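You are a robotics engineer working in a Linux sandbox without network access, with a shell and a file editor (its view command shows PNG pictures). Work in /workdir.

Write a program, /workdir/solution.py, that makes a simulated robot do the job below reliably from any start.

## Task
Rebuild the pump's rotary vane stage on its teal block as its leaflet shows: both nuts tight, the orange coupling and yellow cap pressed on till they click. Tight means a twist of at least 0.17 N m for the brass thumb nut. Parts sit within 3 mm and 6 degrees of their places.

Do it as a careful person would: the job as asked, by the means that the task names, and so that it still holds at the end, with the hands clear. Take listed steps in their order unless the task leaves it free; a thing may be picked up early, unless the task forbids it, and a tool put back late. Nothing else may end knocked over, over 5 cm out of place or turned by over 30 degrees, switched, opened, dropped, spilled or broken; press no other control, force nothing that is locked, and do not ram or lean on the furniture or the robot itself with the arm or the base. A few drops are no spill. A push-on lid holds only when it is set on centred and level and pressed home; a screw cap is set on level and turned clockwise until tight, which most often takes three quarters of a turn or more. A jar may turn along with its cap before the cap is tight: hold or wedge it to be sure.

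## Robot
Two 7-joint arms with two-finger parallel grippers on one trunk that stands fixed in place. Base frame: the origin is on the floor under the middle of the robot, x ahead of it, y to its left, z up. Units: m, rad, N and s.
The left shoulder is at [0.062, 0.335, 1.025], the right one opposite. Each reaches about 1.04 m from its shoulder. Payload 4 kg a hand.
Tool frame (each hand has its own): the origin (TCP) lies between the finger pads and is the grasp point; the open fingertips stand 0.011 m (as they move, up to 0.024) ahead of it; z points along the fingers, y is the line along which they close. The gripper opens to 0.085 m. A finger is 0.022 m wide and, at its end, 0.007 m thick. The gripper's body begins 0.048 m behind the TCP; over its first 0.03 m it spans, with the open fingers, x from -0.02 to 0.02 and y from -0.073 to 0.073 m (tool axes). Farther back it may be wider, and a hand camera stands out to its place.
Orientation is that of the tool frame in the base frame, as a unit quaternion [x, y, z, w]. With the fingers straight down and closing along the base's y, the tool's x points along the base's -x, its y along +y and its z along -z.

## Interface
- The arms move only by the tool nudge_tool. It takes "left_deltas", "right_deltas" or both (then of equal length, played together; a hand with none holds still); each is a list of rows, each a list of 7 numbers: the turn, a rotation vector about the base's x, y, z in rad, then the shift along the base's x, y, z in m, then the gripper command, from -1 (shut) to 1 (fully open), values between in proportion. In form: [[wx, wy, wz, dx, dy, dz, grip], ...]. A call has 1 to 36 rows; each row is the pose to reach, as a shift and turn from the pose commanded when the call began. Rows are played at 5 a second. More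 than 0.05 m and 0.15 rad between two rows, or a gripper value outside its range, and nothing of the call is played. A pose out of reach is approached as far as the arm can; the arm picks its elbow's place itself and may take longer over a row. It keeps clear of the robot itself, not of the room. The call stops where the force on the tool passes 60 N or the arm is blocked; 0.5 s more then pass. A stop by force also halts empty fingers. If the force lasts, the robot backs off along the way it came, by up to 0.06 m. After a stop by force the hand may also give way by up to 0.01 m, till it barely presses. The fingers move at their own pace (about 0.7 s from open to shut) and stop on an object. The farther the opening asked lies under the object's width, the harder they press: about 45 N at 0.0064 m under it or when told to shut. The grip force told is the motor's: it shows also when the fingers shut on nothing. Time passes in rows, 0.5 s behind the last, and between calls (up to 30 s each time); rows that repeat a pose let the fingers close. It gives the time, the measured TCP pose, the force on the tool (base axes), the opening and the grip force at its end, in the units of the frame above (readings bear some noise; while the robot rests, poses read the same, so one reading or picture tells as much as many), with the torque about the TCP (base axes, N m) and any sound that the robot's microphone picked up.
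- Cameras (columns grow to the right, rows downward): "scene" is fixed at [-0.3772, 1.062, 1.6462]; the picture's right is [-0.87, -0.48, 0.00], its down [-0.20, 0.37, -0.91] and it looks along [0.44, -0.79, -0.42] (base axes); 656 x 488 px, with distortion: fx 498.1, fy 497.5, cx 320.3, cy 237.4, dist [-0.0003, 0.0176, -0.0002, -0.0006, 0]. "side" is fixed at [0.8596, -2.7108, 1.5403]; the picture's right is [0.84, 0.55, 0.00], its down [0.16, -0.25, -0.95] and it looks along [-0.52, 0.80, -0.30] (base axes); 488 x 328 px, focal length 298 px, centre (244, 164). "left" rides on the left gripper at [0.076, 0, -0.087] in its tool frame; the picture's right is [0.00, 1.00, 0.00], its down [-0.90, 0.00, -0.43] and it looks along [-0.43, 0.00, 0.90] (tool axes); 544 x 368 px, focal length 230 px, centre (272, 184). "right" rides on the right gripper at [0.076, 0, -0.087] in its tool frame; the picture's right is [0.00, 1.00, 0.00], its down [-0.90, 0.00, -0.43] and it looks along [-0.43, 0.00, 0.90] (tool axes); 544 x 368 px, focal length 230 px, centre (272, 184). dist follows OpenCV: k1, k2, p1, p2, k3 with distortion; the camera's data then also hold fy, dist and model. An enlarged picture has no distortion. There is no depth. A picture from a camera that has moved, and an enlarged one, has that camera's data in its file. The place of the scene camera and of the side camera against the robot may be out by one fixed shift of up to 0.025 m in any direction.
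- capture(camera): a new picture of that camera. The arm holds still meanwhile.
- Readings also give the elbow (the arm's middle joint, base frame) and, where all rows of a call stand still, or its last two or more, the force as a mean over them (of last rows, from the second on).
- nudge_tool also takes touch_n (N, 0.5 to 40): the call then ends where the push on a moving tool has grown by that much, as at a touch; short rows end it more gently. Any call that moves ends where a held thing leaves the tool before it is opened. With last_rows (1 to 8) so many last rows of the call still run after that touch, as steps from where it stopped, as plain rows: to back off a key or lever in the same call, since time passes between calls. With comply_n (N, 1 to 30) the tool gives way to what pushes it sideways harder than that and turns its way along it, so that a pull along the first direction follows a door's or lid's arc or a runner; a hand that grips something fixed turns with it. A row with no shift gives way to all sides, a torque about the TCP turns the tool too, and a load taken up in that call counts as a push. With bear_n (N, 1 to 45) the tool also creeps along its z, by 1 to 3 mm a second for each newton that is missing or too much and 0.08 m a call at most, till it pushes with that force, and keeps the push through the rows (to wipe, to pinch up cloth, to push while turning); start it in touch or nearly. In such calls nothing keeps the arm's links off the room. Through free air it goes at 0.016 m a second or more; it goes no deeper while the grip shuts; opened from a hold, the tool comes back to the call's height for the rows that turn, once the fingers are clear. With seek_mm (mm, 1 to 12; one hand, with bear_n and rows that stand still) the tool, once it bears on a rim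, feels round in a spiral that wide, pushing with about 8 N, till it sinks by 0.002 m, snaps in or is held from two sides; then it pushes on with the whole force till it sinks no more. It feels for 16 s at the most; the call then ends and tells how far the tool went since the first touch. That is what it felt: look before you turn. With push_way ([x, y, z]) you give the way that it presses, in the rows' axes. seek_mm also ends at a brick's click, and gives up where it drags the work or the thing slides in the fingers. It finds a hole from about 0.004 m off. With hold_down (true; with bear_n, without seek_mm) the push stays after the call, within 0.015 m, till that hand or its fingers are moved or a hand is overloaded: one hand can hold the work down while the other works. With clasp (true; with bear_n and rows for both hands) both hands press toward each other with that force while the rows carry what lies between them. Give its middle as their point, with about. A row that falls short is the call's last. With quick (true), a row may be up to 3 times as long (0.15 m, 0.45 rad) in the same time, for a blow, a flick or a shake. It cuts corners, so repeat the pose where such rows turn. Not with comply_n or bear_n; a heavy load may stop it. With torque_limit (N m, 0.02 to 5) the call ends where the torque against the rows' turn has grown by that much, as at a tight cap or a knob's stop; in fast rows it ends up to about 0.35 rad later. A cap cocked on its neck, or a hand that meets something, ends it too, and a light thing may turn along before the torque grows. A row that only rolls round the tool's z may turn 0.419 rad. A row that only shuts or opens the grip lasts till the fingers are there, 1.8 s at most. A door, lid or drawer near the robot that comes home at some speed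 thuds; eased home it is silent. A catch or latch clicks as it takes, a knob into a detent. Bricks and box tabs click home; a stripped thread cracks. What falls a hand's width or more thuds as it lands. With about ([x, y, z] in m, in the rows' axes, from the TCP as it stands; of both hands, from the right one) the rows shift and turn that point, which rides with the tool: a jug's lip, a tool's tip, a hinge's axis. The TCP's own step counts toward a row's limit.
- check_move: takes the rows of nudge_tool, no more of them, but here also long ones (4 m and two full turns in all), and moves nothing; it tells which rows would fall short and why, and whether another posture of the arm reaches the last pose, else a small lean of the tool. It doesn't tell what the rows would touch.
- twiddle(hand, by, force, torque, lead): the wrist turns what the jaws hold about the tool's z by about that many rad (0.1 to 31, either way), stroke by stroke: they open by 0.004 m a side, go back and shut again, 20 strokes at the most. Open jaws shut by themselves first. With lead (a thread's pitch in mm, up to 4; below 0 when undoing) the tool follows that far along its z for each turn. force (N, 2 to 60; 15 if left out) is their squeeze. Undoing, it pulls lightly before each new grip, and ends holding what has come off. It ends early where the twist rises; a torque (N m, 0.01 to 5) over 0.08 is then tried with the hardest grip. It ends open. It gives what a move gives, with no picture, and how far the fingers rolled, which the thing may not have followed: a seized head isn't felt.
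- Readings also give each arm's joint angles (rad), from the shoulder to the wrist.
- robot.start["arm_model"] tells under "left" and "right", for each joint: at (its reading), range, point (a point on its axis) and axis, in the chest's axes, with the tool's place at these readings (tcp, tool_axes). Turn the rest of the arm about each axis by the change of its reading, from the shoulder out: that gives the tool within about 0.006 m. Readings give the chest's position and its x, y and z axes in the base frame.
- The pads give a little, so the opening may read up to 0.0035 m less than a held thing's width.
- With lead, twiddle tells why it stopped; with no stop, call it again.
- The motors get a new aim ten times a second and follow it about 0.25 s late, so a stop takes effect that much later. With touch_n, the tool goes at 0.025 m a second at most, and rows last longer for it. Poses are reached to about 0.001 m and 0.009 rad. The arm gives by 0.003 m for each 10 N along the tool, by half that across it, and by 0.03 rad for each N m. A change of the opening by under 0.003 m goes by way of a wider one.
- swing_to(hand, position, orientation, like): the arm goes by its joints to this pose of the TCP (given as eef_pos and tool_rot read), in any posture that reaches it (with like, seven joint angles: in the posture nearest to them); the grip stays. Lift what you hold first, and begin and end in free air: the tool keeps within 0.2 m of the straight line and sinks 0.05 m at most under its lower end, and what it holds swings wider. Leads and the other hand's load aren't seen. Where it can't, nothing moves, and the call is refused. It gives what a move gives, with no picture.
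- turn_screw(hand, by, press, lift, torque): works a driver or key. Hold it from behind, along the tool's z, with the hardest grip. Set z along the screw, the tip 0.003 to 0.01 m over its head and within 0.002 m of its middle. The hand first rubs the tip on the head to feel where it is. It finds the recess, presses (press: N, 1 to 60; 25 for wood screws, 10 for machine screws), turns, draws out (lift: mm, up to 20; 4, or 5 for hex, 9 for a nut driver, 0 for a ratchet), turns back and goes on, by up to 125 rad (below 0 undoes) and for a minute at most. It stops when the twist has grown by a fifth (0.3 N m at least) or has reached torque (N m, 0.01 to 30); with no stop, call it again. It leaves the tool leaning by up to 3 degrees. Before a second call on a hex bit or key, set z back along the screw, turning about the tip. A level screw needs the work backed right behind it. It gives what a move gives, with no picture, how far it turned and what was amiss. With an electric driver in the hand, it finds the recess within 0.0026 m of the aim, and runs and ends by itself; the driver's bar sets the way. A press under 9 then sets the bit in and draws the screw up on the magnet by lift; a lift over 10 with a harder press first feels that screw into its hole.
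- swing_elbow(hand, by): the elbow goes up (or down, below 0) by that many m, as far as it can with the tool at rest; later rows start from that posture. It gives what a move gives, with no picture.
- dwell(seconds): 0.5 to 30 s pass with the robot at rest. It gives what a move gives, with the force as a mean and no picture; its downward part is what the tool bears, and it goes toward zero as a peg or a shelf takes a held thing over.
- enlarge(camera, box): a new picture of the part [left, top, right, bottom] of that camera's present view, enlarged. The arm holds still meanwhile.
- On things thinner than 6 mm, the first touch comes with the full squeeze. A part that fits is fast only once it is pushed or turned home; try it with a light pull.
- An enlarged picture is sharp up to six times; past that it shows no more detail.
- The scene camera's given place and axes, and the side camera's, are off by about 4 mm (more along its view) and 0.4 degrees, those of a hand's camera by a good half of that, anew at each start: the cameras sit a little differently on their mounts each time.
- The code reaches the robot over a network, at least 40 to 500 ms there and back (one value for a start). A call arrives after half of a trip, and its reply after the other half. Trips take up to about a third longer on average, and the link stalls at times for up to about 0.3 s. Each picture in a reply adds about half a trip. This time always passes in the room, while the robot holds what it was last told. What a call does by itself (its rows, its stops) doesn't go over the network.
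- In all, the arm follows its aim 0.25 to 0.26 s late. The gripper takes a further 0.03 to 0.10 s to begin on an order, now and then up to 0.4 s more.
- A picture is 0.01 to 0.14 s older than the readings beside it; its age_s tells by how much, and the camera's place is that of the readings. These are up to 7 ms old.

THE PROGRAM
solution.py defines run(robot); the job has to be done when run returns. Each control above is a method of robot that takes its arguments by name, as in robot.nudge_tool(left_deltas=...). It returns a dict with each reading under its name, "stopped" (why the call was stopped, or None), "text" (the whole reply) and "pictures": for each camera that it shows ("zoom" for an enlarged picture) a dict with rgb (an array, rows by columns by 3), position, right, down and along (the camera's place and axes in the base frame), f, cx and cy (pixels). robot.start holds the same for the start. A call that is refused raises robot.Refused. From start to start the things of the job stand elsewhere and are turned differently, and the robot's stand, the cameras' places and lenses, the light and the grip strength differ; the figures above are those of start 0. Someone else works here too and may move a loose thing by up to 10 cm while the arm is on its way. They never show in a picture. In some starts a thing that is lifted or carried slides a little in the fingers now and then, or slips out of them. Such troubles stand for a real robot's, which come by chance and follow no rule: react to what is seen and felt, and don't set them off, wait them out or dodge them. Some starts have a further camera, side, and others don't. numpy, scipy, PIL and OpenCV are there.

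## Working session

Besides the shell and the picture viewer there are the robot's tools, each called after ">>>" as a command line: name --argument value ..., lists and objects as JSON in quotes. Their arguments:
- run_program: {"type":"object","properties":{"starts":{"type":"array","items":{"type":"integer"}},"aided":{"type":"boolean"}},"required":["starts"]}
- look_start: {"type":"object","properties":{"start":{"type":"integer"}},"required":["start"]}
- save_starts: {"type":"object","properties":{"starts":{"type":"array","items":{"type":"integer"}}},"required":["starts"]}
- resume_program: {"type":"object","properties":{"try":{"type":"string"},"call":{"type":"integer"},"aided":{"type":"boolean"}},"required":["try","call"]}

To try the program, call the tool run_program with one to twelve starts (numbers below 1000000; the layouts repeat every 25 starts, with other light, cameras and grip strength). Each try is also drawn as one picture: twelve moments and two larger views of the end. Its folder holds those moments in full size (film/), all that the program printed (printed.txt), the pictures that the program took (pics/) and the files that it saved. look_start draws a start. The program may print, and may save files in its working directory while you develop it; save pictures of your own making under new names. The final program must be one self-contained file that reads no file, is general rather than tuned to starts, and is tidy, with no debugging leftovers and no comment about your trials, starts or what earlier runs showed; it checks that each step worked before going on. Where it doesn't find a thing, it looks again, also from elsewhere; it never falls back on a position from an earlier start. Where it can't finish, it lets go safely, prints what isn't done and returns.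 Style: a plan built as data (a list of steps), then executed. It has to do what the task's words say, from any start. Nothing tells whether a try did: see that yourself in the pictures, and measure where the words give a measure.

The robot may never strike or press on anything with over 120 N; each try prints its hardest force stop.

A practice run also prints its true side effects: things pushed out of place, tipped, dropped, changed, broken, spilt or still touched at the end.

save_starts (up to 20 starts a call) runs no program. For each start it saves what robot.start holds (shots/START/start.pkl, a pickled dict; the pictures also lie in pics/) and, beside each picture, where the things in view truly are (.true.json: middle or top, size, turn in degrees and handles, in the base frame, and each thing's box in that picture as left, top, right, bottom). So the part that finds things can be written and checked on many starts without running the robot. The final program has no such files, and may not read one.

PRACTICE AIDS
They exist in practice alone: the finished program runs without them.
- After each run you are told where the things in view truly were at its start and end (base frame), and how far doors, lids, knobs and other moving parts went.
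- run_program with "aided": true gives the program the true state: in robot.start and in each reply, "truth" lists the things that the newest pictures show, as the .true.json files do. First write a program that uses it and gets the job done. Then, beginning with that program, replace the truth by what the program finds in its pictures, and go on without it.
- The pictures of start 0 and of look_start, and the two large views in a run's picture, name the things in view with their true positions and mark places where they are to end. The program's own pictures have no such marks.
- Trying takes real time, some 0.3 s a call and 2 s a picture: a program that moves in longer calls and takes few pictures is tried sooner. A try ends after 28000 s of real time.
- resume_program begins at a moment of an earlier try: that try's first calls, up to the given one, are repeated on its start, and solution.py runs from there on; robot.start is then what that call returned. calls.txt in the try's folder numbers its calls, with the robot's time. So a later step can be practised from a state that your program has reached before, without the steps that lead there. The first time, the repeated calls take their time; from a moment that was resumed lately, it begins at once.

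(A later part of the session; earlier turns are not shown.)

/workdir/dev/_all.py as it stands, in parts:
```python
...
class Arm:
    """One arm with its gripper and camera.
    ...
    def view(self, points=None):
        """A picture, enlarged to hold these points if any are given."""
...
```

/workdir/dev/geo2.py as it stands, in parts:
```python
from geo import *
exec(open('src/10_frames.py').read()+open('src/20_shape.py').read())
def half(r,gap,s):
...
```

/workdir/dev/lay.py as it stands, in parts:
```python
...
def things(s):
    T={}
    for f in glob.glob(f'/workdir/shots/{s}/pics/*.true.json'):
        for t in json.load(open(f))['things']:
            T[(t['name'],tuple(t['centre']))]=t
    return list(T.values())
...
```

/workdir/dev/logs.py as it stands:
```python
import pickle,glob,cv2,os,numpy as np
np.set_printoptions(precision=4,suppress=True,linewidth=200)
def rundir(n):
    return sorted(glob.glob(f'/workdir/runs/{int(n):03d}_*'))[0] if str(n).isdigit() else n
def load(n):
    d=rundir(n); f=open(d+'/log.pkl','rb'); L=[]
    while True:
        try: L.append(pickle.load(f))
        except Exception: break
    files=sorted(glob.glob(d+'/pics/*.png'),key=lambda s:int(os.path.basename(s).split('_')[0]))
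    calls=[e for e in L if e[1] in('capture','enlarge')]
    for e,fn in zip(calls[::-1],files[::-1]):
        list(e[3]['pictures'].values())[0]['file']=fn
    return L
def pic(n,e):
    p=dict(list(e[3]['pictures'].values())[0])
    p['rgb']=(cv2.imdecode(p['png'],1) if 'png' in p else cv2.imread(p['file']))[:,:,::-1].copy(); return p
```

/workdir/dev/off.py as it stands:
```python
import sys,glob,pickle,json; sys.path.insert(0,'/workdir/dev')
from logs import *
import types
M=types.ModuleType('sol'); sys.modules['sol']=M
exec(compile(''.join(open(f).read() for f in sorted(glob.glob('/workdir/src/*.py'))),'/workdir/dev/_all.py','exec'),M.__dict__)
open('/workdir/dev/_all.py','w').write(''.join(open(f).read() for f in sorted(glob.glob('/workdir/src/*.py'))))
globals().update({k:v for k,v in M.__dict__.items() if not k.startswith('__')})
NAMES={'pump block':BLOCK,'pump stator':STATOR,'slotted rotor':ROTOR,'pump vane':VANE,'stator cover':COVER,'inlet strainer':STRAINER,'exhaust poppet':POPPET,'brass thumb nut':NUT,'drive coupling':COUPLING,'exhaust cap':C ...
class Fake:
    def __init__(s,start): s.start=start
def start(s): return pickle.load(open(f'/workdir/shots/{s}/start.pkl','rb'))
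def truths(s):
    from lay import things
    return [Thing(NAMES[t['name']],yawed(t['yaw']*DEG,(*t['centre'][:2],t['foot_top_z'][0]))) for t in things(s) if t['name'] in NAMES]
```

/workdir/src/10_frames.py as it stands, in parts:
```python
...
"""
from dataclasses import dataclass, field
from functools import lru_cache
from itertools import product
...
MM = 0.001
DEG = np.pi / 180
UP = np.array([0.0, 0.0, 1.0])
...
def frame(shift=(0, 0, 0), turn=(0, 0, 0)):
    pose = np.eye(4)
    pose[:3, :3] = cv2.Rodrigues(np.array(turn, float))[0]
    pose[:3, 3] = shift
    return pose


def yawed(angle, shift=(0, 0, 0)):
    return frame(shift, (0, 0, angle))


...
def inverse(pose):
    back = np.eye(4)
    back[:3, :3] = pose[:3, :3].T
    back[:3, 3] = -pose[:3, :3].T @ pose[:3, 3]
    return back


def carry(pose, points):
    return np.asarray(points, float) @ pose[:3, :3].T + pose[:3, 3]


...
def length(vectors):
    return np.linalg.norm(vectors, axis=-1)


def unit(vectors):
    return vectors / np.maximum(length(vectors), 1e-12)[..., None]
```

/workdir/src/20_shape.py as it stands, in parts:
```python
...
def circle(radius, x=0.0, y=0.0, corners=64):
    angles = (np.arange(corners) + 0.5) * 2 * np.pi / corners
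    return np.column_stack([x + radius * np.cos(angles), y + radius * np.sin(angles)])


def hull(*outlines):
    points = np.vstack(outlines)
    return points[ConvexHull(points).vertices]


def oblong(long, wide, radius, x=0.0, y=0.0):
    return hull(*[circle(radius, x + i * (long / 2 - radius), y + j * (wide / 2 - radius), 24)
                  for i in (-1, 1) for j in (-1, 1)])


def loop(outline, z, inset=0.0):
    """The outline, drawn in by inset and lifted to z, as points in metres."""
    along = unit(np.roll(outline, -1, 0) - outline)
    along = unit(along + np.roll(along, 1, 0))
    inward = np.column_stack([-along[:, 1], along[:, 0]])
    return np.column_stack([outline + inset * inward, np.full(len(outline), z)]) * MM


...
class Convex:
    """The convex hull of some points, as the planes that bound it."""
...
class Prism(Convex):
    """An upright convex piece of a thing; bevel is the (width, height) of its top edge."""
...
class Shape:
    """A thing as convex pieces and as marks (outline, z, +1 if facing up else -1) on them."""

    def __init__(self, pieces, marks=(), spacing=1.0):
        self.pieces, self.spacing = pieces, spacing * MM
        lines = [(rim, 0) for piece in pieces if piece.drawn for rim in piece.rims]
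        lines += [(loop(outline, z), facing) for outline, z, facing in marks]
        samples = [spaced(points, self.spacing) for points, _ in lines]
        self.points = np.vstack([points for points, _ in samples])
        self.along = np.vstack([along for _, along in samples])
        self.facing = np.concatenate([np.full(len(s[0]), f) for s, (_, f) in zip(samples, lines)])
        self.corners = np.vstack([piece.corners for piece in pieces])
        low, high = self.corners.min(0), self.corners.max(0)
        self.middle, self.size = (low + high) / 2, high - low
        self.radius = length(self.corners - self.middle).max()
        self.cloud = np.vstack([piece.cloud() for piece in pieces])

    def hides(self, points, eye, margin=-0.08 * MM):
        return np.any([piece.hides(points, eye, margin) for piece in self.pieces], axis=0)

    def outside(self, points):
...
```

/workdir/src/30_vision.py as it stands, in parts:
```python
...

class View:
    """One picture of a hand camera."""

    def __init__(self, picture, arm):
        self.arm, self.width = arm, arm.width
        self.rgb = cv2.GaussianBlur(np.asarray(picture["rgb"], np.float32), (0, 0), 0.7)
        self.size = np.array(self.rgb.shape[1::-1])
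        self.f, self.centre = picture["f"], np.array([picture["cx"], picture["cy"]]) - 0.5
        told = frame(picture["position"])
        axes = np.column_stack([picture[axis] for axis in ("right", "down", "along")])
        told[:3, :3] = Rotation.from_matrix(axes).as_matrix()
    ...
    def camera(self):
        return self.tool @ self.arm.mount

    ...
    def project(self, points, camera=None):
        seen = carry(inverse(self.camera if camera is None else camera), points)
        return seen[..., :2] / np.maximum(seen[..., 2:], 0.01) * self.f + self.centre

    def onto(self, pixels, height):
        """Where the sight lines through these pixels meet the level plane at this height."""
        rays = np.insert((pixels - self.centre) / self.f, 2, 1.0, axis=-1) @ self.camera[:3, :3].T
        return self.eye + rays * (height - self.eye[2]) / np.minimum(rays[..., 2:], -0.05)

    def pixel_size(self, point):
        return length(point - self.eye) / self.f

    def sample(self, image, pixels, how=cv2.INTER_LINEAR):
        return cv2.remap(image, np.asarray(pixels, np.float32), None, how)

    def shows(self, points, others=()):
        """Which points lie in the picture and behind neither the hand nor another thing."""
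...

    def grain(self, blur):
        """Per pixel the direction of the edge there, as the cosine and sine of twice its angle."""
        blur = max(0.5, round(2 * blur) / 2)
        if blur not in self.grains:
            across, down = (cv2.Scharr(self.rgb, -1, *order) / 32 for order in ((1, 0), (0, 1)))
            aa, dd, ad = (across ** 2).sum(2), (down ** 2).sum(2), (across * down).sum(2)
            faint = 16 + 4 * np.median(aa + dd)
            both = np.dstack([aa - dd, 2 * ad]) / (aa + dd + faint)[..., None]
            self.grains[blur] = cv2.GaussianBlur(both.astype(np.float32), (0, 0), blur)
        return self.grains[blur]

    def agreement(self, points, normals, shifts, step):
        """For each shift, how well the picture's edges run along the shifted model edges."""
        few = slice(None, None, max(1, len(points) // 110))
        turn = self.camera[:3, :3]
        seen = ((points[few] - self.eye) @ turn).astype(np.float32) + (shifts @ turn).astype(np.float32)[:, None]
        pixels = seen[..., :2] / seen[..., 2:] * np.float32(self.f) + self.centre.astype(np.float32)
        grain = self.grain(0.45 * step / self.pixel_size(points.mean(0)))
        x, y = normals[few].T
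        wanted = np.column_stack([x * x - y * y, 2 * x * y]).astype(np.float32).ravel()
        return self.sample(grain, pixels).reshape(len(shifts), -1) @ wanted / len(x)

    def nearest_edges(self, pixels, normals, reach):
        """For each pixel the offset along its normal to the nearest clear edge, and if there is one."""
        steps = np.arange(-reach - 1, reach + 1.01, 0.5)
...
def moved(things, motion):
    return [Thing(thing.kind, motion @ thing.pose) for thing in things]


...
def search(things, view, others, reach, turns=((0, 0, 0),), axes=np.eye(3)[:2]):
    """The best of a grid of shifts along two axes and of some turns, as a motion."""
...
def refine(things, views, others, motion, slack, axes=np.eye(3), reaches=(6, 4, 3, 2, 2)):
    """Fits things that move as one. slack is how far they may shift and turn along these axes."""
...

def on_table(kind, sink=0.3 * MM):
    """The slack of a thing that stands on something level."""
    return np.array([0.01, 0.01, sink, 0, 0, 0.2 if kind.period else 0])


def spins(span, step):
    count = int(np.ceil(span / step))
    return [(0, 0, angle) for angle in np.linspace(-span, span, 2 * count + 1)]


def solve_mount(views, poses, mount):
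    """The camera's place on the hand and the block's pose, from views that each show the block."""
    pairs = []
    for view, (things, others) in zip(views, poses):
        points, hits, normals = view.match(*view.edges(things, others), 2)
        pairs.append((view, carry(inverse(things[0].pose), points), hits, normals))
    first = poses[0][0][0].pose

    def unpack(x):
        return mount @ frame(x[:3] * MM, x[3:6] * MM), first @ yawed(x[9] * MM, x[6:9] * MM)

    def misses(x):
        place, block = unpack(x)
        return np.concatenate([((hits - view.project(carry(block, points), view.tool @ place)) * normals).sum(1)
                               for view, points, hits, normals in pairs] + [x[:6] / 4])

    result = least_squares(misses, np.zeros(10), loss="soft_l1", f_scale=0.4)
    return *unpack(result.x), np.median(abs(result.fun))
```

```bash
cd /workdir; grep -v "err\|^$" runs/010*/printed.txt | cut -c1-330
```

```text
===== strainer 0
CHOOSE strainer 0.01127637092486447 left (np.float64(0.584438158098382), np.float64(0.0))
  fit1 c3 block [-2.78 -0.01  4.3 ] [0.  0.  0.1] q=0.87 z=744.30
  fit2 c5 block [-2.89 -0.89  4.3 ] [0.   0.   0.06] q=0.89 z=744.30
  fit3 c7 block [-0.11 -3.24  4.48] [0.   0.   0.12] q=0.94 z=744.48
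  fit4 c9 block [ 1.95 -1.88  4.39] [ 0.    0.   -0.06] q=0.96 z=744.39
  fit5 c11 block [ 2.8  -0.52  5.29] [0.   0.   0.06] q=0.89 z=745.29
CAL left [-0.61 -0.16  5.02] [-0.8  -2.63 -7.04] [ 0.48 -0.26  0.74] -92.60804344349063 0.28198354680751786
  fit6 c13 strainer [-0.41 -0.11  0.06] [0. 0. 0.] q=0.99 z=740.06
  fit7 c15 strainer [ 0.09 -0.04  0.07] [0. 0. 0.] q=0.93 z=740.12
GRIP 0.0279 34.6 [ 0.4 -0.4  0.3]
  fit8 c19 strainer [-1.03  0.4  -0.08] [0. 0. 0.] q=0.87 z=740.04
HOLD [-0.77  0.03 24.69]
  fit9 c22 strainer [-0.13  0.19 -0.24] [ 0.31  0.23 -0.  ] q=0.86 z=784.00
INHAND [-0.22  0.03  0.24] [-0.06 -0.38 -0.  ] 0.8612099644128114 0.0279 [ 0.2  1.1 -0.6]
  fit10 c23 block [0.09 0.11 0.33] [0.   0.   0.02] q=0.97 z=740.21
DOWN True [-0.03  0.45 -0.28] [-0.8  0.2  2.3] [0.01 0.01 0.05] []
  fit11 c31 strainer [ 0.07  0.21 -0.26] [0. 0. 0.] q=1.00 z=747.96
===== poppet 31
CHOOSE poppet 0.8586435575593763 right (np.float64(1.9252038711507427), np.float64(7.999999999999972))
  fit12 c35 block [ 0.04 -0.06 -0.03] [ 0.    0.   -0.09] q=0.95 z=740.18
  fit13 c37 block [ 0.95 -0.3  -0.36] [ 0.    0.   -0.05] q=0.95 z=739.85
  fit14 c39 block [ 1.48  0.28 -0.34] [ 0.    0.   -0.07] q=0.96 z=739.87
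  fit15 c41 block [ 1.97  1.08 -0.23] [ 0.    0.   -0.19] q=0.96 z=739.98
  fit16 c43 block [1.34 1.63 0.22] [ 0.    0.   -0.03] q=0.92 z=740.44
CAL right [-0.57  1.26  0.13] [ 1.83 -1.37  1.83] [ 0.48 -0.26  0.74] -92.80019670818298 0.18930014220076985
  fit17 c45 poppet [ 0.16  0.65 -0.  ] [0. 0. 0.] q=0.99 z=747.00
  fit18 c47 poppet [ 0.04 -0.02 -0.58] [0. 0. 0.] q=0.81 z=746.42
GRIP 0.0147 34.8 [-0.9 -0.6  0.3]
  fit19 c51 poppet [-0.74  0.63 -0.03] [0. 0. 0.] q=0.61 z=746.39
HOLD [ 0.07  0.   25.26]
  fit20 c54 poppet [-0.56 -0.22 -0.58] [-0.07  0.37 -0.  ] q=0.74 z=796.41
INHAND [-0.51  0.09  0.65] [ 0.01 -0.38 -0.  ] 0.7443181818181818 0.0147 [ 0.2 -1.  -0.1]
  fit21 c55 block [-0.35 -0.05  0.23] [ 0.    0.   -0.07] q=0.96 z=740.45
DOWN False [ 0.47 -0.21  8.82] [-0.5 -0.3  0.9] [0.01 0.01 0.  ] []
DOWN False [-0.73  0.19  7.32] [-0.2  0.2 -0.2] [ 0.01 -0.01  0.  ] []
DOWN False [-0.83 -0.31  1.72] [-2.3 -0.3 -1.5] [-0.02 -0.01  0.04] []
DOWN True [-0.63  0.29  0.52] [-1.8 -1.2  1.1] [-0.03  0.09 -0.01] []
  fit22 c66 poppet [ 0.86  0.46 -0.41] [0. 0. 0.] q=0.99 z=766.04
===== cap 66
CHOOSE cap 0.9952013819043225 left (np.float64(-1.0131094834650656), np.float64(24.0))
  fit23 c70 cap [-0.87 -0.25  0.03] [0. 0. 0.] q=0.99 z=740.03
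  fit24 c72 cap [0.08 0.14 0.05] [0. 0. 0.] q=0.94 z=740.08
GRIP 0.0297 34.5 [ 0.4 -0.4  0.3]
  fit25 c76 cap [-0.11  0.25 -0.16] [0. 0. 0.] q=0.97 z=739.92
HOLD [-4.42  0.05 25.91]
  fit26 c79 cap [-0.02 -0.01 -0.12] [-0.12  0.03 -0.02] q=0.96 z=808.56
INHAND [-0.04  0.02  0.11] [-0.06  0.11 -0.  ] 0.9637096774193549 0.0297 [ 0.9 -0.1 -0.4]
  fit27 c80 block [-0.86 -0.69 -0.28] [0.   0.   0.35] q=0.95 z=740.16
DOWN True [-0.14 -0.06  1.12] [-0.8  0.1  2.1] [ 0.01 -0.02  0.  ] []
DOWN True [-0.04 -0.16  1.12] [-0.1  0.4  1.9] [-0.01  0.01  0.01] []
DOWN True [-0.04 -0.16  1.12] [-0.4  1.   3.6] [ 0.01  0.   -0.05] []
DOWN True [-0.04 -0.16  1.12] [-0.3 -0.1  2.5] [ 0.01  0.01 -0.04] []
  fit28 c91 cap [ 0.19 -0.5   1.79] [0. 0. 0.] q=1.00 z=765.95
Traceback (most recent call last):
  File "solution.py", line 584, in call
    self.reply = getattr(self.robot, control)(**arguments)
                 ~~~~~~~~~~~~~~~~~~~~~~~~~~~~^^^^^^^^^^^^^
  File "solution.py", line 918, in call
    r=getattr(s._r,name)(**kw); s.n+=1; s._put(name,kw,r); s.last=r; return r
Refused: row 8 steps farther than a row can; nothing moved
The above exception was the direct cause of the following exception:
Traceback (most recent call last):
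  File "solution.py", line 954, in run
    job.go(arm,raised(tool,0.02))
    ~~~~~~^^^^^^^^^^^^^^^^^^^^^^^
  File "solution.py", line 740, in go
    arm.travel(goal, 0 if short else self.table + 0.115 + below)
    ~~~~~~~~~~^^^^^^^^^^^^^^^^^^^^^^^^^^^^^^^^^^^^^^^^^^^^^^^^^^
  File "solution.py", line 662, in travel
    if not self.play(rows[first:first + 22], first + 22 >= len(rows)):
           ~~~~~~~~~^^^^^^^^^^^^^^^^^^^^^^^^^^^^^^^^^^^^^^^^^^^^^^^^^
  File "solution.py", line 593, in play
    reply = self.call("nudge_tool", **{f"{self.side}_deltas": rows}, **options)
  File "solution.py", line 586, in call
    raise Trouble(f"the {self.side} arm refused {control}: {refusal}") from refusal
<run_path>.Trouble: the left arm refused nudge_tool: row 8 steps farther than a row can; nothing moved
```

```bash
cd /workdir && sed -n 78,93p runs/010*/calls.txt && cat > solution.py <<'EOF'
def run(robot):
    print(robot.start['left_eef_pos'])
    for f in (4,8,12,16,20,25,30):
        r=robot.nudge_tool(left_deltas=[[0,0,0,0,0,0,-1]]*6,bear_n=f,push_way=[0,0,-1])
        print(f,r['left_eef_pos'],r['left_contact_force'],[l for l in r['text'].split('\n') if not l.startswith(('left_','right_','chest'))],{k:r[k] for k in r if not k.startswith(('left_','right_','chest','text'))})
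EOF
```

```text
78 125.0 s nudge_tool
79 125.2 s enlarge
80 125.6 s enlarge
81 126.7 s nudge_tool
82 127.8 s nudge_tool
83 128.7 s nudge_tool
84 132.5 s nudge_tool
85 133.4 s nudge_tool
86 134.3 s nudge_tool
87 135.2 s nudge_tool
88 136.3 s nudge_tool
89 138.0 s nudge_tool
90 140.6 s nudge_tool
91 140.8 s enlarge
```

>>> resume_program --try "010_start19" --call 86

```text
start 19: the program ran to its end; ended at 148 s after 7 calls; force stops 0; side effects: vp hood is still touched; picture: runs/011_start19/film.png
truly, at the start (base frame, m): pump block middle [0.475, -0.258, 0.775], turned -93.0 degrees; pump stator middle [0.511, -0.049, 0.754], turned -92.0 degrees; slotted rotor middle [0.523, -0.462, 0.782], turned -94.0 degrees; pump vane middle [0.424, -0.456, 0.771], turned -94.0 degrees; pump vane middle [0.471, -0.458, 0.771], turned -94.0 degrees; stator cover middle [0.358, -0.082, 0.75], turned -104.0 degrees; inlet strainer middle [0.361, 0.023, 0.752], turned 75.0 degrees; exhaust poppet middle [0.375, -0.452, 0.757], turned -94.0 degrees; brass thumb nut middle [0.339, -0.195, 0.748], turned -27.0 degrees; brass thumb nut middle [0.617, -0.345, 0.748], turned 155.0 degrees; drive coupling middle [0.597, -0.111, 0.75], turned -25.0 degrees; exhaust cap middle [0.349, -0.324, 0.755], turned -97.0 degrees; funnel cup middle [0.45, -0.535, 0.774], turned -90.0 degrees; side-arm flask middle [0.541, -0.603, 0.792], turned 60.0 degrees; rotor stand middle [0.449, -0.457, 0.753], turned -94.0 degrees; rubber bung middle [0.42, -0.625, 0.751], turned -90.0 degrees
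truly, at the end (base frame, m): pump block middle [0.475, -0.258, 0.775], turned -93.0 degrees; pump stator middle [0.511, -0.049, 0.754], turned -92.0 degrees; slotted rotor middle [0.523, -0.462, 0.782], turned -94.0 degrees; pump vane middle [0.424, -0.456, 0.771], turned -94.0 degrees; pump vane middle [0.471, -0.458, 0.771], turned -94.0 degrees; stator cover middle [0.358, -0.082, 0.75], turned -104.0 degrees; inlet strainer middle [0.48, -0.168, 0.76], turned 58.0 degrees; exhaust poppet middle [0.472, -0.348, 0.776], turned -64.0 degrees; brass thumb nut middle [0.339, -0.195, 0.748], turned -27.0 degrees; brass thumb nut middle [0.617, -0.345, 0.748], turned 155.0 degrees; drive coupling middle [0.597, -0.111, 0.75], turned -25.0 degrees; exhaust cap middle [0.471, -0.348, 0.779], turned -108.0 degrees; rotor stand middle [0.449, -0.457, 0.753], turned -94.0 degrees; funnel cup middle [0.45, -0.535, 0.774], turned -90.0 degrees; side-arm flask middle [0.541, -0.603, 0.792], turned 60.0 degrees; funnel lid middle [0.345, -0.59, 0.753], turned -90.0 degrees
[0.4698, -0.3423, 0.8013]
4 [0.4699, -0.3425, 0.8013] [-1.6, 0.7, 3.3] ['t: 136.2', "left joints allow a turn about the tool's z of: [2.967, -3.84]"] {'stopped': None, 't': 136.2, "left joints allow a turn about the tool's z of": [2.967, -3.84], 'pictures': {}}
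8 [0.4699, -0.3425, 0.8011] [-1.4, 0.8, 6.9] ['t: 138.1', "left joints allow a turn about the tool's z of: [2.967, -3.84]"] {'stopped': None, 't': 138.1, "left joints allow a turn about the tool's z of": [2.967, -3.84], 'pictures': {}}
12 [0.4697, -0.3423, 0.8] [-2.8, 7.3, 12.7] ['t: 140.0', "left joints allow a turn about the tool's z of: [2.967, -3.84]", 'heard: snap'] {'stopped': None, 't': 140.0, "left joints allow a turn about the tool's z of": [2.967, -3.84], 'heard': 'snap', 'pictures': {}}
16 [0.4697, -0.3422, 0.8] [-6.2, 9.3, 17.4] ['t: 141.9', "left joints allow a turn about the tool's z of: [2.967, -3.84]"] {'stopped': None, 't': 141.9, "left joints allow a turn about the tool's z of": [2.967, -3.84], 'pictures': {}}
20 [0.4697, -0.3422, 0.7999] [-7.7, 11.8, 19.8] ['t: 143.8', "left joints allow a turn about the tool's z of: [2.967, -3.84]"] {'stopped': None, 't': 143.8, "left joints allow a turn about the tool's z of": [2.967, -3.84], 'pictures': {}}
25 [0.4698, -0.343, 0.7987] [-5.7, 12.2, 24.6] ['t: 145.8', "left joints allow a turn about the tool's z of: [2.967, -3.84]"] {'stopped': None, 't': 145.8, "left joints allow a turn about the tool's z of": [2.967, -3.84], 'pictures': {}}
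30 [0.4698, -0.3438, 0.7966] [-9.5, 14.3, 29.6] ['t: 147.7', "left joints allow a turn about the tool's z of: [2.967, -3.84]"] {'stopped': None, 't': 147.7, "left joints allow a turn about the tool's z of": [2.967, -3.84], 'pictures': {}}
```

```bash
cd /workdir && mkdir -p old && cp -r src old/src_v1 && python - <<'EOF'
import re
p='src/20_shape.py'; s=open(p).read()
s=s.replace('''    """A thing as convex pieces and as marks (outline, z, +1 if facing up else -1) on them."""

    def __init__(self, pieces, marks=(), spacing=1.0):
        self.pieces, self.spacing = pieces, spacing * MM
''','''    """A thing as convex pieces and as marks (outline, z, +1 if facing up else -1) on them.

    bore is the radius of an opening along its axis through which other things can be seen.
    """

    def __init__(self, pieces, marks=(), spacing=1.0, bore=0.0):
        self.pieces, self.spacing, self.bore = pieces, spacing * MM, bore * MM
''')
s=s.replace('''        return np.any([piece.hides(points, eye, margin) for piece in self.pieces], axis=0)
''','''        hidden = np.zeros(len(points), bool)
        near = length(np.cross(self.middle - eye, unit(points - eye))) < self.radius + MM
        if self.bore:
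            shares = np.clip((np.array([[0], [self.size[2]]]) - points[:, 2]) / (eye - points)[:, 2], 0, 1)
            near &= (length(points[:, :2] + shares[..., None] * (eye - points)[:, :2]) > self.bore).any(0)
        if near.any():
            hidden[near] = np.any([piece.hides(points[near], eye, margin) for piece in self.pieces], axis=0)
        return hidden
''')
open(p,'w').write(s)
EOF
cat > src/25_parts.py <<'EOF'

# ---------------------------------------------------------------------------- the kit (in mm)

STUD, PORT, SHAFT = 48.0, 90.0, 2.6     # studs and ports along the block, the shaft across it
FLANGE = hull(circle(29), circle(11, STUD), circle(11, -STUD))
ARC = np.linspace(np.arcsin(3 / 19.85), np.pi - np.arcsin(3 / 19.85), 28)
CHEEK = 19.85 * np.column_stack([np.cos(ARC), np.sin(ARC)])

# The least and the most hue (degrees, from -30), saturation and brightness (the table's is 1).
COLOURS = {
    "teal": ((160, 0.15, 0.0), (215, 0.80, 9.0)),
    "beige": ((20, 0.08, 0.9), (70, 0.42, 9.0)),
    "brown": ((-15, 0.33, 0.0), (30, 1.00, 1.3)),
    "brass": ((33, 0.25, 0.2), (66, 1.00, 9.0)),
    "orange": ((13, 0.45, 0.5), (35, 1.00, 9.0)),
    "yellow": ((36, 0.45, 0.6), (64, 1.00, 9.0)),
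    "blue": ((212, 0.35, 0.1), (250, 1.00, 9.0)),
    "black": ((-30, 0.00, 0.0), (330, 0.60, 0.5)),
    "red": ((-25, 0.25, 0.3), (16, 1.00, 9.0)),
}


def through(outline, foot, top):
    return [(outline, foot, -1), (outline, top, 1)]


@dataclass(eq=False)
class Kind:
    name: str
    shape: Shape
    period: float           # the turn after which it looks the same again; 0 if it is round
    colour: str = ""
    dot: tuple = ()         # where its red dot is
    berths: tuple = ()      # where it may stand in the rotor stand
    falls: tuple = ()       # the turns (degrees about x and y) with which it may lie when it has fallen
    width: float = 0.0      # across the place where it is gripped
    floor: float = 0.0      # the height above its foot down to which the fingers may reach
    sided: bool = False     # the fingers must close along its own y
    aside: float = 0.0      # how far along its own x the fingers stand off its middle
    hub: float = 0.0        # how far along its own y the place where it is gripped lies

    def rest(self, fall=(0, 0)):
        """Its pose when it lies so, with its middle over the origin."""
        pose = frame(turn=np.array([*fall, 0]) * DEG)
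        return frame((*-carry(pose, self.shape.middle)[:2], -carry(pose, self.shape.corners)[:, 2].min())) @ pose


ON_SIDE, ON_EDGE, ON_HEAD = (0, 90), (90, 0), (0, 180)

BLOCK = Kind("block", Shape(
    [Prism(oblong(224, 80, 10.6), 0, 24), Prism(circle(11, PORT), 24, 36.5, (0.5, 0.5))]
    + [Prism(circle(3, x), 24, 69, (1, 1.5)) for x in (-STUD, STUD)],
    [(circle(6.6, 0, SHAFT), 24, 1), (circle(11.8, -PORT), 24, 1),
     (circle(4.25, 0, -34.8), 24.2, 1), (circle(5.2, PORT), 36.5, 1)], 1.5),
    2 * np.pi, "teal", dot=(0, -34.8, 24.2))
STAND = Kind("rotor stand", Shape(
    [Prism(oblong(52, 200, 6.3), 0, 17.8)]
    + [Prism(oblong(19.6, 13, 0.5, 0, y), 17.8, 26, drawn=False) for y in (-23.5, 23.5)], (), 1.5),
    np.pi, "beige")
STATOR = Kind("stator", Shape(
    [Prism(FLANGE, 0, 27.9)],
    through(circle(24.2), 0, 27.9) + through(circle(4.45, STUD), 0, 27.9)
    + through(circle(4.45, -STUD), 0, 27.9), bore=24.3),
    np.pi, width=58, floor=6, sided=True)
ROTOR = Kind("rotor", Shape(
    [Prism(CHEEK, 12.3, 39.1), Prism(-CHEEK, 12.3, 39.1), Prism(oblong(12.3, 7, 0.2), 12.3, 38.9),
     Prism(circle(5), 39, 72, (1.6, 1.6)), Prism(circle(5), 1, 12.3), Prism(circle(4), 0, 1)]),
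    np.pi, berths=((0, 74, 6), (0, -74, 6)), falls=(ON_SIDE,), width=10, floor=46)
VANE = Kind("vane", Shape([Prism(oblong(13.1, 5, 0.6), 0, 27.1, (0.5, 0.5))], (), 0.5),
            np.pi, "brown", berths=((0, 23.5, 18), (0, -23.5, 18)), falls=(ON_SIDE, ON_EDGE),
            width=5, floor=15.5, sided=True, aside=4.5)
COVER = Kind("cover", Shape(
    [Prism(FLANGE, 0, 7.8), Prism(circle(12.05, 0, SHAFT), 7.8, 19.9, (0.5, 0.5))],
    through(circle(5.55, 0, SHAFT), 0, 19.9) + through(circle(3.6, STUD), 0, 7.8)
    + through(circle(3.6, -STUD), 0, 7.8) + [(circle(4.05, 0, -19.9), 8, 1)]),
    2 * np.pi, dot=(0, -19.9, 8), width=24, floor=9.8, hub=SHAFT)
NUT = Kind("thumb nut", Shape(
    [Prism(circle(12), 5.3, 16, (0.5, 0.5)), Prism(circle(7), 0, 5.3)], through(circle(3.87), 0, 16)),
    0, "brass", falls=(ON_SIDE, ON_HEAD), width=24, floor=4)
COUPLING = Kind("coupling", Shape([Prism(circle(13), 0, 20.1, (1.4, 1.3))], [(circle(6), 0, -1)]),
                0, "orange", falls=(ON_SIDE, ON_HEAD), width=26, floor=4)
STRAINER = Kind("strainer", Shape(
    [Prism(circle(14), 16.4, 25, (0.5, 0.5)), Prism(circle(10), 0, 16.4)], [(circle(9.5), 25, 1)]),
    0, "blue", falls=((0, 76), ON_HEAD), width=28, floor=17.5)
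POPPET = Kind("poppet", Shape(
    [Prism(circle(7.45), 10.8, 20.9, (1.9, 1.8)), Prism(circle(3), 0, 10.8)], (), 0.6),
    0, "black", berths=((0, 74.4, 7), (0, -74.4, 7)), falls=(ON_SIDE, ON_HEAD), width=15, floor=12.3)
CAP = Kind("cap", Shape([Prism(circle(14.95), 0, 30.1, (2, 2))], [(circle(12), 0, -1)]),
           0, "yellow", falls=(ON_SIDE, ON_HEAD), width=30, floor=10)


@dataclass(eq=False)
class Thing:
    kind: Kind
    pose: np.ndarray = None     # None as long as it has to be looked for
    fitted: bool = False

    @property
    def middle(self):
        return carry(self.pose, self.kind.shape.middle)

    @property
    def corners(self):
        return carry(self.pose, self.kind.shape.corners)

    def outside(self, points):
        return self.kind.shape.outside(carry(inverse(self.pose), points))

    def hides(self, points, eye, margin=-0.08 * MM):
        back = inverse(self.pose)
        return self.kind.shape.hides(carry(back, points), carry(back, eye), margin)


# ---------------------------------------------------------------------------- the hand

CAMERA = frame((0.076, 0, -0.087), (0, -25.5 * DEG, 0)) @ yawed(90 * DEG)
WIDEST = 0.085


def fingertip(width):
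    """How far the fingertips stand ahead of the TCP at this opening."""
    return np.sqrt(0.05715 ** 2 - (width / 2 - 0.0053) ** 2) - 0.0328


@lru_cache(maxsize=None)
def hand_pieces(width_mm):
    """The fingers, their links, the body and the camera as convex pieces in the tool frame."""
    half, tip = width_mm / 2, fingertip(width_mm * MM) / MM
    sections = [
        (11, [(half, tip), (half + 7.5, tip), (half, tip - 38), (half + 7.5, tip - 38)]),
        (8, [(half + 7, tip - 2), (half + 14, tip - 14), (half + 7, tip - 40), (half + 20, tip - 40)]),
        (19.5, [(half + 1, tip - 42), (half + 14, tip - 39), (half + 32, tip - 53), (6, -84), (70, -82)])]
    pieces = [[(x, side * y, z) for x in (-depth, depth) for y, z in outline]
              for depth, outline in sections for side in (-1, 1)]
    pieces.append([(x, y, z) for x, y in circle(40, corners=8) for z in (-68, -300)])
    pieces.append(list(product((40, 95), (-25, 25), (-90, -125))))
    return [Convex(np.array(corners) * MM) for corners in pieces]

EOF
python - <<'EOF'
p='/workdir/src/30_vision.py'; s=open(p).read()
s=s.replace('''class View:
    """One picture of a hand camera."""
''','''def grain_of(image, blur):
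    """Per pixel the direction of the edge there, as the cosine and sine of twice its angle."""
    across, down = (cv2.Scharr(image, -1, *order) / 32 for order in ((1, 0), (0, 1)))
    aa, dd, ad = (across ** 2).sum(2), (down ** 2).sum(2), (across * down).sum(2)
    faint = 16 + 4 * np.median(aa + dd)
    both = np.dstack([aa - dd, 2 * ad]) / (aa + dd + faint)[..., None]
    return cv2.GaussianBlur(both.astype(np.float32), (0, 0), blur)


def doubled(normals):
    x, y = normals.T
    return np.column_stack([x * x - y * y, 2 * x * y]).astype(np.float32)


class View:
    """One picture of a hand camera."""
''')
s=s.replace('''    def grain(self, blur):
        """Per pixel the direction of the edge there, as the cosine and sine of twice its angle."""
        blur = max(0.5, round(2 * blur) / 2)
        if blur not in self.grains:
            across, down = (cv2.Scharr(self.rgb, -1, *order) / 32 for order in ((1, 0), (0, 1)))
            aa, dd, ad = (across ** 2).sum(2), (down ** 2).sum(2), (across * down).sum(2)
            faint = 16 + 4 * np.median(aa + dd)
            both = np.dstack([aa - dd, 2 * ad]) / (aa + dd + faint)[..., None]
            self.grains[blur] = cv2.GaussianBlur(both.astype(np.float32), (0, 0), blur)
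        return self.grains[blur]
''','''    def grain(self, blur):
        blur = max(0.5, round(2 * blur) / 2)
        if blur not in self.grains:
            self.grains[blur] = grain_of(self.rgb, blur)
        return self.grains[blur]

    @cached_property
    def hsv(self):
        """The picture's colours, with its prevailing grey taken as white."""
        few = self.rgb[::4, ::4].reshape(-1, 3)
        grey = few[(few.min(1) > 0.76 * few.max(1)) & (few.min(1) > 45) & (few.max(1) < 215)]
        white = np.median(grey, 0) if len(grey) > len(few) / 20 else np.full(3, 130, np.float32)
        hsv = cv2.cvtColor(self.rgb / white, cv2.COLOR_RGB2HSV)
        hsv[..., 0] = (hsv[..., 0] + 30) % 360 - 30
        return hsv

    def mask(self, colour):
        low, high = COLOURS[colour]
        return ((self.hsv >= low) & (self.hsv <= high)).all(2).astype(np.float32)

    def share(self, colour, points):
        """The share of these points at which the picture has this colour."""
        return float(self.sample(self.mask(colour), self.project(points)[None]).mean()) if len(points) else 0.0
''')
s=s.replace('''        x, y = normals[few].T
        wanted = np.column_stack([x * x - y * y, 2 * x * y]).astype(np.float32).ravel()
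        return self.sample(grain, pixels).reshape(len(shifts), -1) @ wanted / len(x)
''','''        wanted = doubled(normals[few])
        return self.sample(grain, pixels).reshape(len(shifts), -1) @ wanted.ravel() / len(wanted)
''')
s=s.replace('''def solve_mount(''','''def fit_level(things, view, others, reach, span, sink=0.3 * MM):
    """Fits things that stand level, up to reach and span away from where they are thought to be."""
    first = things[0]
    turning = first.kind.period or abs(first.pose[2, 2]) < 0.99
    step = max(reach / 14, 1.5 * view.pixel_size(first.middle))
    motion = search(things, view, others, reach, spins(span if turning else 0, 1.5 * step / first.kind.shape.radius))
    return refine(things, [view], others, motion, np.array([0.01, 0.01, sink, 0, 0, 0.2 if turning else 0]))


def tint(thing, view, others):
    """From 0 to 1: how well the picture has the thing's colour and its red dot."""
    kind, worth = thing.kind, 1.0
    if kind.colour:
        points = view.edges([thing], others)[0]
        worth *= min(1.0, view.share(kind.colour, 0.8 * points + 0.2 * points.sum(0) / max(len(points), 1)) / 0.45)
    if kind.dot:
        worth *= 0.6 + 0.4 * min(1.0, 2 * view.share("red", carry(thing.pose, loop(circle(2, *kind.dot[:2], 8), kind.dot[2]))))
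    return worth


def sweep(kind, rest, view, level, count):
    """Poses at which the picture, laid flat, shows the outline of a thing that rests so on this level."""
    points, along = kind.shape.edges(carry(inverse(rest), 0.25 * UP))
    points, along = carry(rest, points), along @ rest[:3, :3].T
    height = np.median(points[:, 2])
    flat = (abs(points[:, 2] - height) < 8 * MM) & (abs(along[:, 2]) < 0.9)
    footprint = view.onto(view.size * np.array([[0.5, 0.4], [0, 0], [1, 0], [0, 1], [1, 1]]), level + height)
    step = max(view.pixel_size(footprint[0]), kind.shape.radius / 35, 0.8 * MM)
    low, high = (footprint[0] + np.clip(end - footprint[0], -0.5, 0.5) for end in (footprint.min(0), footprint.max(0)))
    grid = np.dstack(np.meshgrid(np.arange(low[0], high[0], step), np.arange(low[1], high[1], step), level + height))
    pixels = view.project(grid)
    inside = ((pixels > 0) & (pixels < view.size - 1)).all(2).astype(np.float32)
    grain = cv2.split(grain_of(view.sample(view.rgb, pixels), 0.7) * cv2.erode(inside, np.ones((7, 7)))[..., None])
    paint = view.sample(view.mask(kind.colour), pixels) if kind.colour else inside
    half = int(length(points[:, :2]).max() / step) + 2
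    period = kind.period if abs(rest[2, 2]) > 0.99 else 2 * np.pi
    best, turns = np.zeros_like(inside), np.zeros_like(inside)
    for turn in np.arange(0, period or 0.01, 2.2 / half):
        cells = np.round(carry(yawed(turn), points[flat])[:, :2] / step).astype(np.int32) + half
        edges, face = np.zeros((2 * half + 1, 2 * half + 1, 2), np.float32), np.zeros((2 * half + 1,) * 2, np.float32)
        np.add.at(edges, (cells[:, 1], cells[:, 0]), -doubled(unit(carry(yawed(turn), along[flat])[:, :2])) / len(cells))
        cv2.fillConvexPoly(face, cv2.convexHull(cells), 1.0)
        score = 0.1 + sum(cv2.filter2D(g, -1, e) for g, e in zip(grain, cv2.split(edges)))
        score *= np.minimum(1, 2 * cv2.filter2D(paint, -1, face / face.sum()))
        turns[score > best], best = turn, np.maximum(score, best)
    poses = []
    while len(poses) < count and best.max() > 0.2:
        row, column = np.unravel_index(best.argmax(), best.shape)
        poses.append(yawed(turns[row, column], (*grid[row, column, :2], level)) @ rest)
        cv2.circle(best, (int(column), int(row)), half, 0.0, -1)
    return poses


def solve_mount(''')
s=s.replace('''def on_table(kind, sink=0.3 * MM):
    """The slack of a thing that stands on something level."""
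    return np.array([0.01, 0.01, sink, 0, 0, 0.2 if kind.period else 0])


''','')
open(p,'w').write(s)
p='/workdir/src/10_frames.py'; s=open(p).read()
s=s.replace('from functools import lru_cache','from functools import cached_property, lru_cache').replace('import dataclass, field','import dataclass')
open(p,'w').write(s)
EOF
cd dev && cat > t5.py <<'EOF'
from off import *
import time
for s in map(int,sys.argv[1:]):
    L=load(f'/workdir/runs/009_start{s}'); T=truths(s); st=start(s)
    C=[e for e in L if e[1]=='capture']; b=[t for t in T if t.kind is BLOCK][0]
    for e in (C[1],C[3]):
        side=e[2]['camera']; arm=Arm(Fake(st),side); v=View(pic(0,e),arm); out=[]; t0=time.time()
        for k in (BLOCK,STAND,STATOR,COVER,NUT,COUPLING,STRAINER,CAP):
            P=sweep(k,k.rest(),v,0.74,5); tr=[t for t in T if t.kind is k]
            vis=sum(v.shows(t.corners).mean()>0.9 for t in tr)
            r=''
            for p in P:
                t=Thing(k,p); f=fit_level([t],v,[],0.012,6*DEG,3*MM); t=moved([t],f.motion)[0]
                ok=min([length((t.middle-u.middle)[:2]) for u in tr],default=1)<0.011
                r+=f" {'*' if ok else ''}{f.quality*tint(t,v,[])*100:.0f}"
            out.append(f'{k.name[-5:]}{vis}:{r}')
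        print(s,side[0],' | '.join(out),f'{time.time()-t0:.0f}s')
EOF
python t5.py 0 1 2 3 4 9 12 13 15 17 19 22
```

```text
0 l block1: *92 | stand1: *91 51 | tator1: *94 59 48 0 45 | cover1: *51 32 0 30 0 | b nut2: 100 *100 *96 86 55 | pling1: *96 *97 16 35 | ainer0: 36 42 37 35 43 | cap1: *86 54 74 69 20 7s
0 r block1: *42 12 | stand1: *92 52 48 | tator1: *95 77 37 55 43 | cover0: *99 30 34 16 0 | b nut2: 92 *92 *95 88 52 | pling1: *95 22 28 *94 | ainer1: *82 41 47 26 50 | cap1: *95 43 54 57 *93 6s
1 l block1: *91 13 | stand1: *85 34 | tator1: *94 52 47 52 0 | cover1: *46 31 0 18 25 | b nut2: *95 *96 77 39 51 | pling0: 24 33 27 24 24 | ainer1: *90 26 11 36 32 | cap0: 71 48 7 6s
1 r block1: *41 12 | stand1: *97 49 | tator0: *93 47 52 57 0 | cover0: 26 0 32 32 21 | b nut2: 95 *90 91 *92 36 | pling1: *99 26 *100 23 14 | ainer1: *89 39 34 28 50 | cap1: *95 40 58 38 *93 6s
2 l block1: *86 | stand1: *90 52 76 50 36 | tator1: *97 40 64 33 0 | cover0: 32 *35 0 27 28 | b nut2: 100 *96 *89 78 50 | pling1: *100 13 | ainer0: *93 13 26 0 19 | cap0: 33 60 56 5 41 7s
2 r block1: *39 | stand1: *92 30 43 8 | tator0: 62 35 44 48 0 | cover1: *50 0 0 17 22 | b nut1: *95 87 73 46 27 | pling1: *97 *97 16 22 9 | ainer1: *86 27 40 26 36 | cap1: *95 42 55 58 11 6s
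3 l block1: *94 13 | stand1: *92 34 35 | tator0: *95 52 43 51 0 | cover1: *59 30 0 36 19 | b nut2: *100 100 *96 96 67 | pling1: *93 12 | ainer0: 34 29 0 49 47 | cap1: *84 65 39 *85 19 6s
3 r block1: *41 9 14 | stand1: *91 33 | tator0: 41 46 34 38 48 | cover0: 0 23 15 18 0 | b nut1: 93 80 *88 *91 33 | pling1: *99 59 33 23 | ainer1: 36 41 43 36 47 | cap1: *100 55 36 61 44 6s
4 l block1: *90 10 18 | stand1: *87 28 | tator1: *99 66 48 35 52 | cover1: *78 39 0 17 23 | b nut2: 94 *96 *96 76 64 | pling1: *88 *88 | ainer1: *71 *65 16 0 26 | cap1: *97 70 63 35 30 7s
4 r block1: *91 7 11 | stand1: *97 42 61 | tator1: *93 43 60 63 54 | cover0: *66 34 23 30 33 | b nut1: 95 *97 85 69 46 | pling1: *98 62 72 22 38 | ainer0: 51 35 25 31 55 | cap1: *90 72 43 23 25 6s
9 l block1: *81 5 | stand1: *83 37 17 20 72 | tator1: *100 47 47 42 47 | cover1: *49 31 46 19 25 | b nut1: 100 *99 74 87 35 | pling0: *93 *93 10 | ainer1: *79 18 34 12 14 | cap1: *84 50 49 17 *82 6s
9 r block1: *40 11 | stand1: *97 47 39 | tator1: *95 39 58 44 46 | cover0: 34 0 20 0 16 | b nut2: *96 *97 91 83 64 | pling1: *93 *94 17 2 5 | ainer1: *90 41 *71 26 23 | cap1: *90 73 35 *93 8 7s
12 l block1: *40 25 9 | stand0: 31 36 19 | tator0: *96 0 54 33 35 | cover0: 28 18 32 0 27 | b nut1: *0 *84 0 0 0 | pling0: 34 36 29 36 23 | ainer0: 42 30 48 45 48 | cap0: 49 0 *0 0 35 7s
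12 r block0: *46 14 | stand0: 96 57 69 70 36 | tator0: *100 67 39 53 49 | cover1: *89 34 29 28 31 | b nut2: *100 *100 94 83 43 | pling0: 62 53 65 72 | ainer1: *97 33 *73 28 27 | cap1: *96 72 67 *97 19 7s
13 l block1: *86 11 | stand1: *91 45 | tator0: *86 58 47 45 0 | cover1: *45 29 0 26 24 | b nut2: 100 *93 *90 83 88 | pling1: *88 71 *88 22 | ainer1: *85 0 32 0 35 | cap1: *90 57 30 *91 13 6s
13 r block1: *89 17 19 | stand1: *94 41 13 53 | tator0: 38 49 57 48 47 | cover0: 60 33 0 19 21 | b nut2: 96 *95 *90 93 35 | pling1: *95 56 41 42 8 | ainer0: *95 *94 41 45 66 | cap0: 78 53 44 *92 *93 7s
15 l block1: *93 16 | stand1: *91 49 | tator0: *96 51 64 53 44 | cover0: *86 34 27 26 18 | b nut2: 100 *99 *91 73 63 | pling1: *99 *99 | ainer1: *86 23 33 24 26 | cap1: *99 60 63 43 50 7s
15 r block0: *86 | stand1: *96 49 53 | tator1: *92 45 50 36 59 | cover0: *85 28 33 35 22 | b nut1: 94 *95 93 *79 42 | pling1: *94 23 18 23 19 | ainer1: *96 55 43 40 36 | cap1: *95 75 20 40 21 7s
17 l block1: *40 18 | stand0: 54 40 | tator1: *94 69 41 0 51 | cover1: *97 35 22 24 25 | b nut0: 0 0 0 | pling0: 40 35 43 6 31 | ainer0: 37 46 34 51 60 | cap0: *0 0 6s
17 r block0: *41 10 | stand0: 85 64 | tator1: *96 62 38 0 44 | cover1: *45 36 24 18 0 | b nut2: *94 87 41 32 99 | pling0: 31 7 10 | ainer0: 39 17 24 27 0 | cap1: *91 47 49 10 46 7s
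19 l block1: *39 21 | stand0: 45 39 | tator0: *96 0 51 32 42 | cover0: 0 37 17 25 18 | b nut1: *85 0 0 0 *65 | pling1: *94 *93 34 30 37 | ainer1: *75 52 *63 48 0 | cap0: 0 0 56 53 *0 6s
19 r block0: *45 12 | stand0: *65 19 | tator0: *98 61 32 61 96 | cover1: *75 31 28 20 60 | b nut2: *97 *93 89 78 62 | pling1: *97 62 51 | ainer0: *86 35 31 27 26 | cap1: *96 88 61 43 34 6s
22 l block1: *90 15 | stand0: 83 24 | tator1: *90 60 43 30 37 | cover0: *50 18 24 14 13 | b nut2: 91 *96 *91 69 54 | pling1: *93 *93 24 26 | ainer1: *81 8 16 19 14 | cap0: *96 36 76 53 45 6s
22 r block1: *36 11 | stand0: 92 45 63 10 | tator1: *92 31 49 33 25 | cover0: *49 31 30 15 0 | b nut2: *100 95 96 *83 48 | pling1: *100 21 17 12 | ainer1: *78 38 *84 26 29 | cap1: *94 39 58 44 7 6s
```

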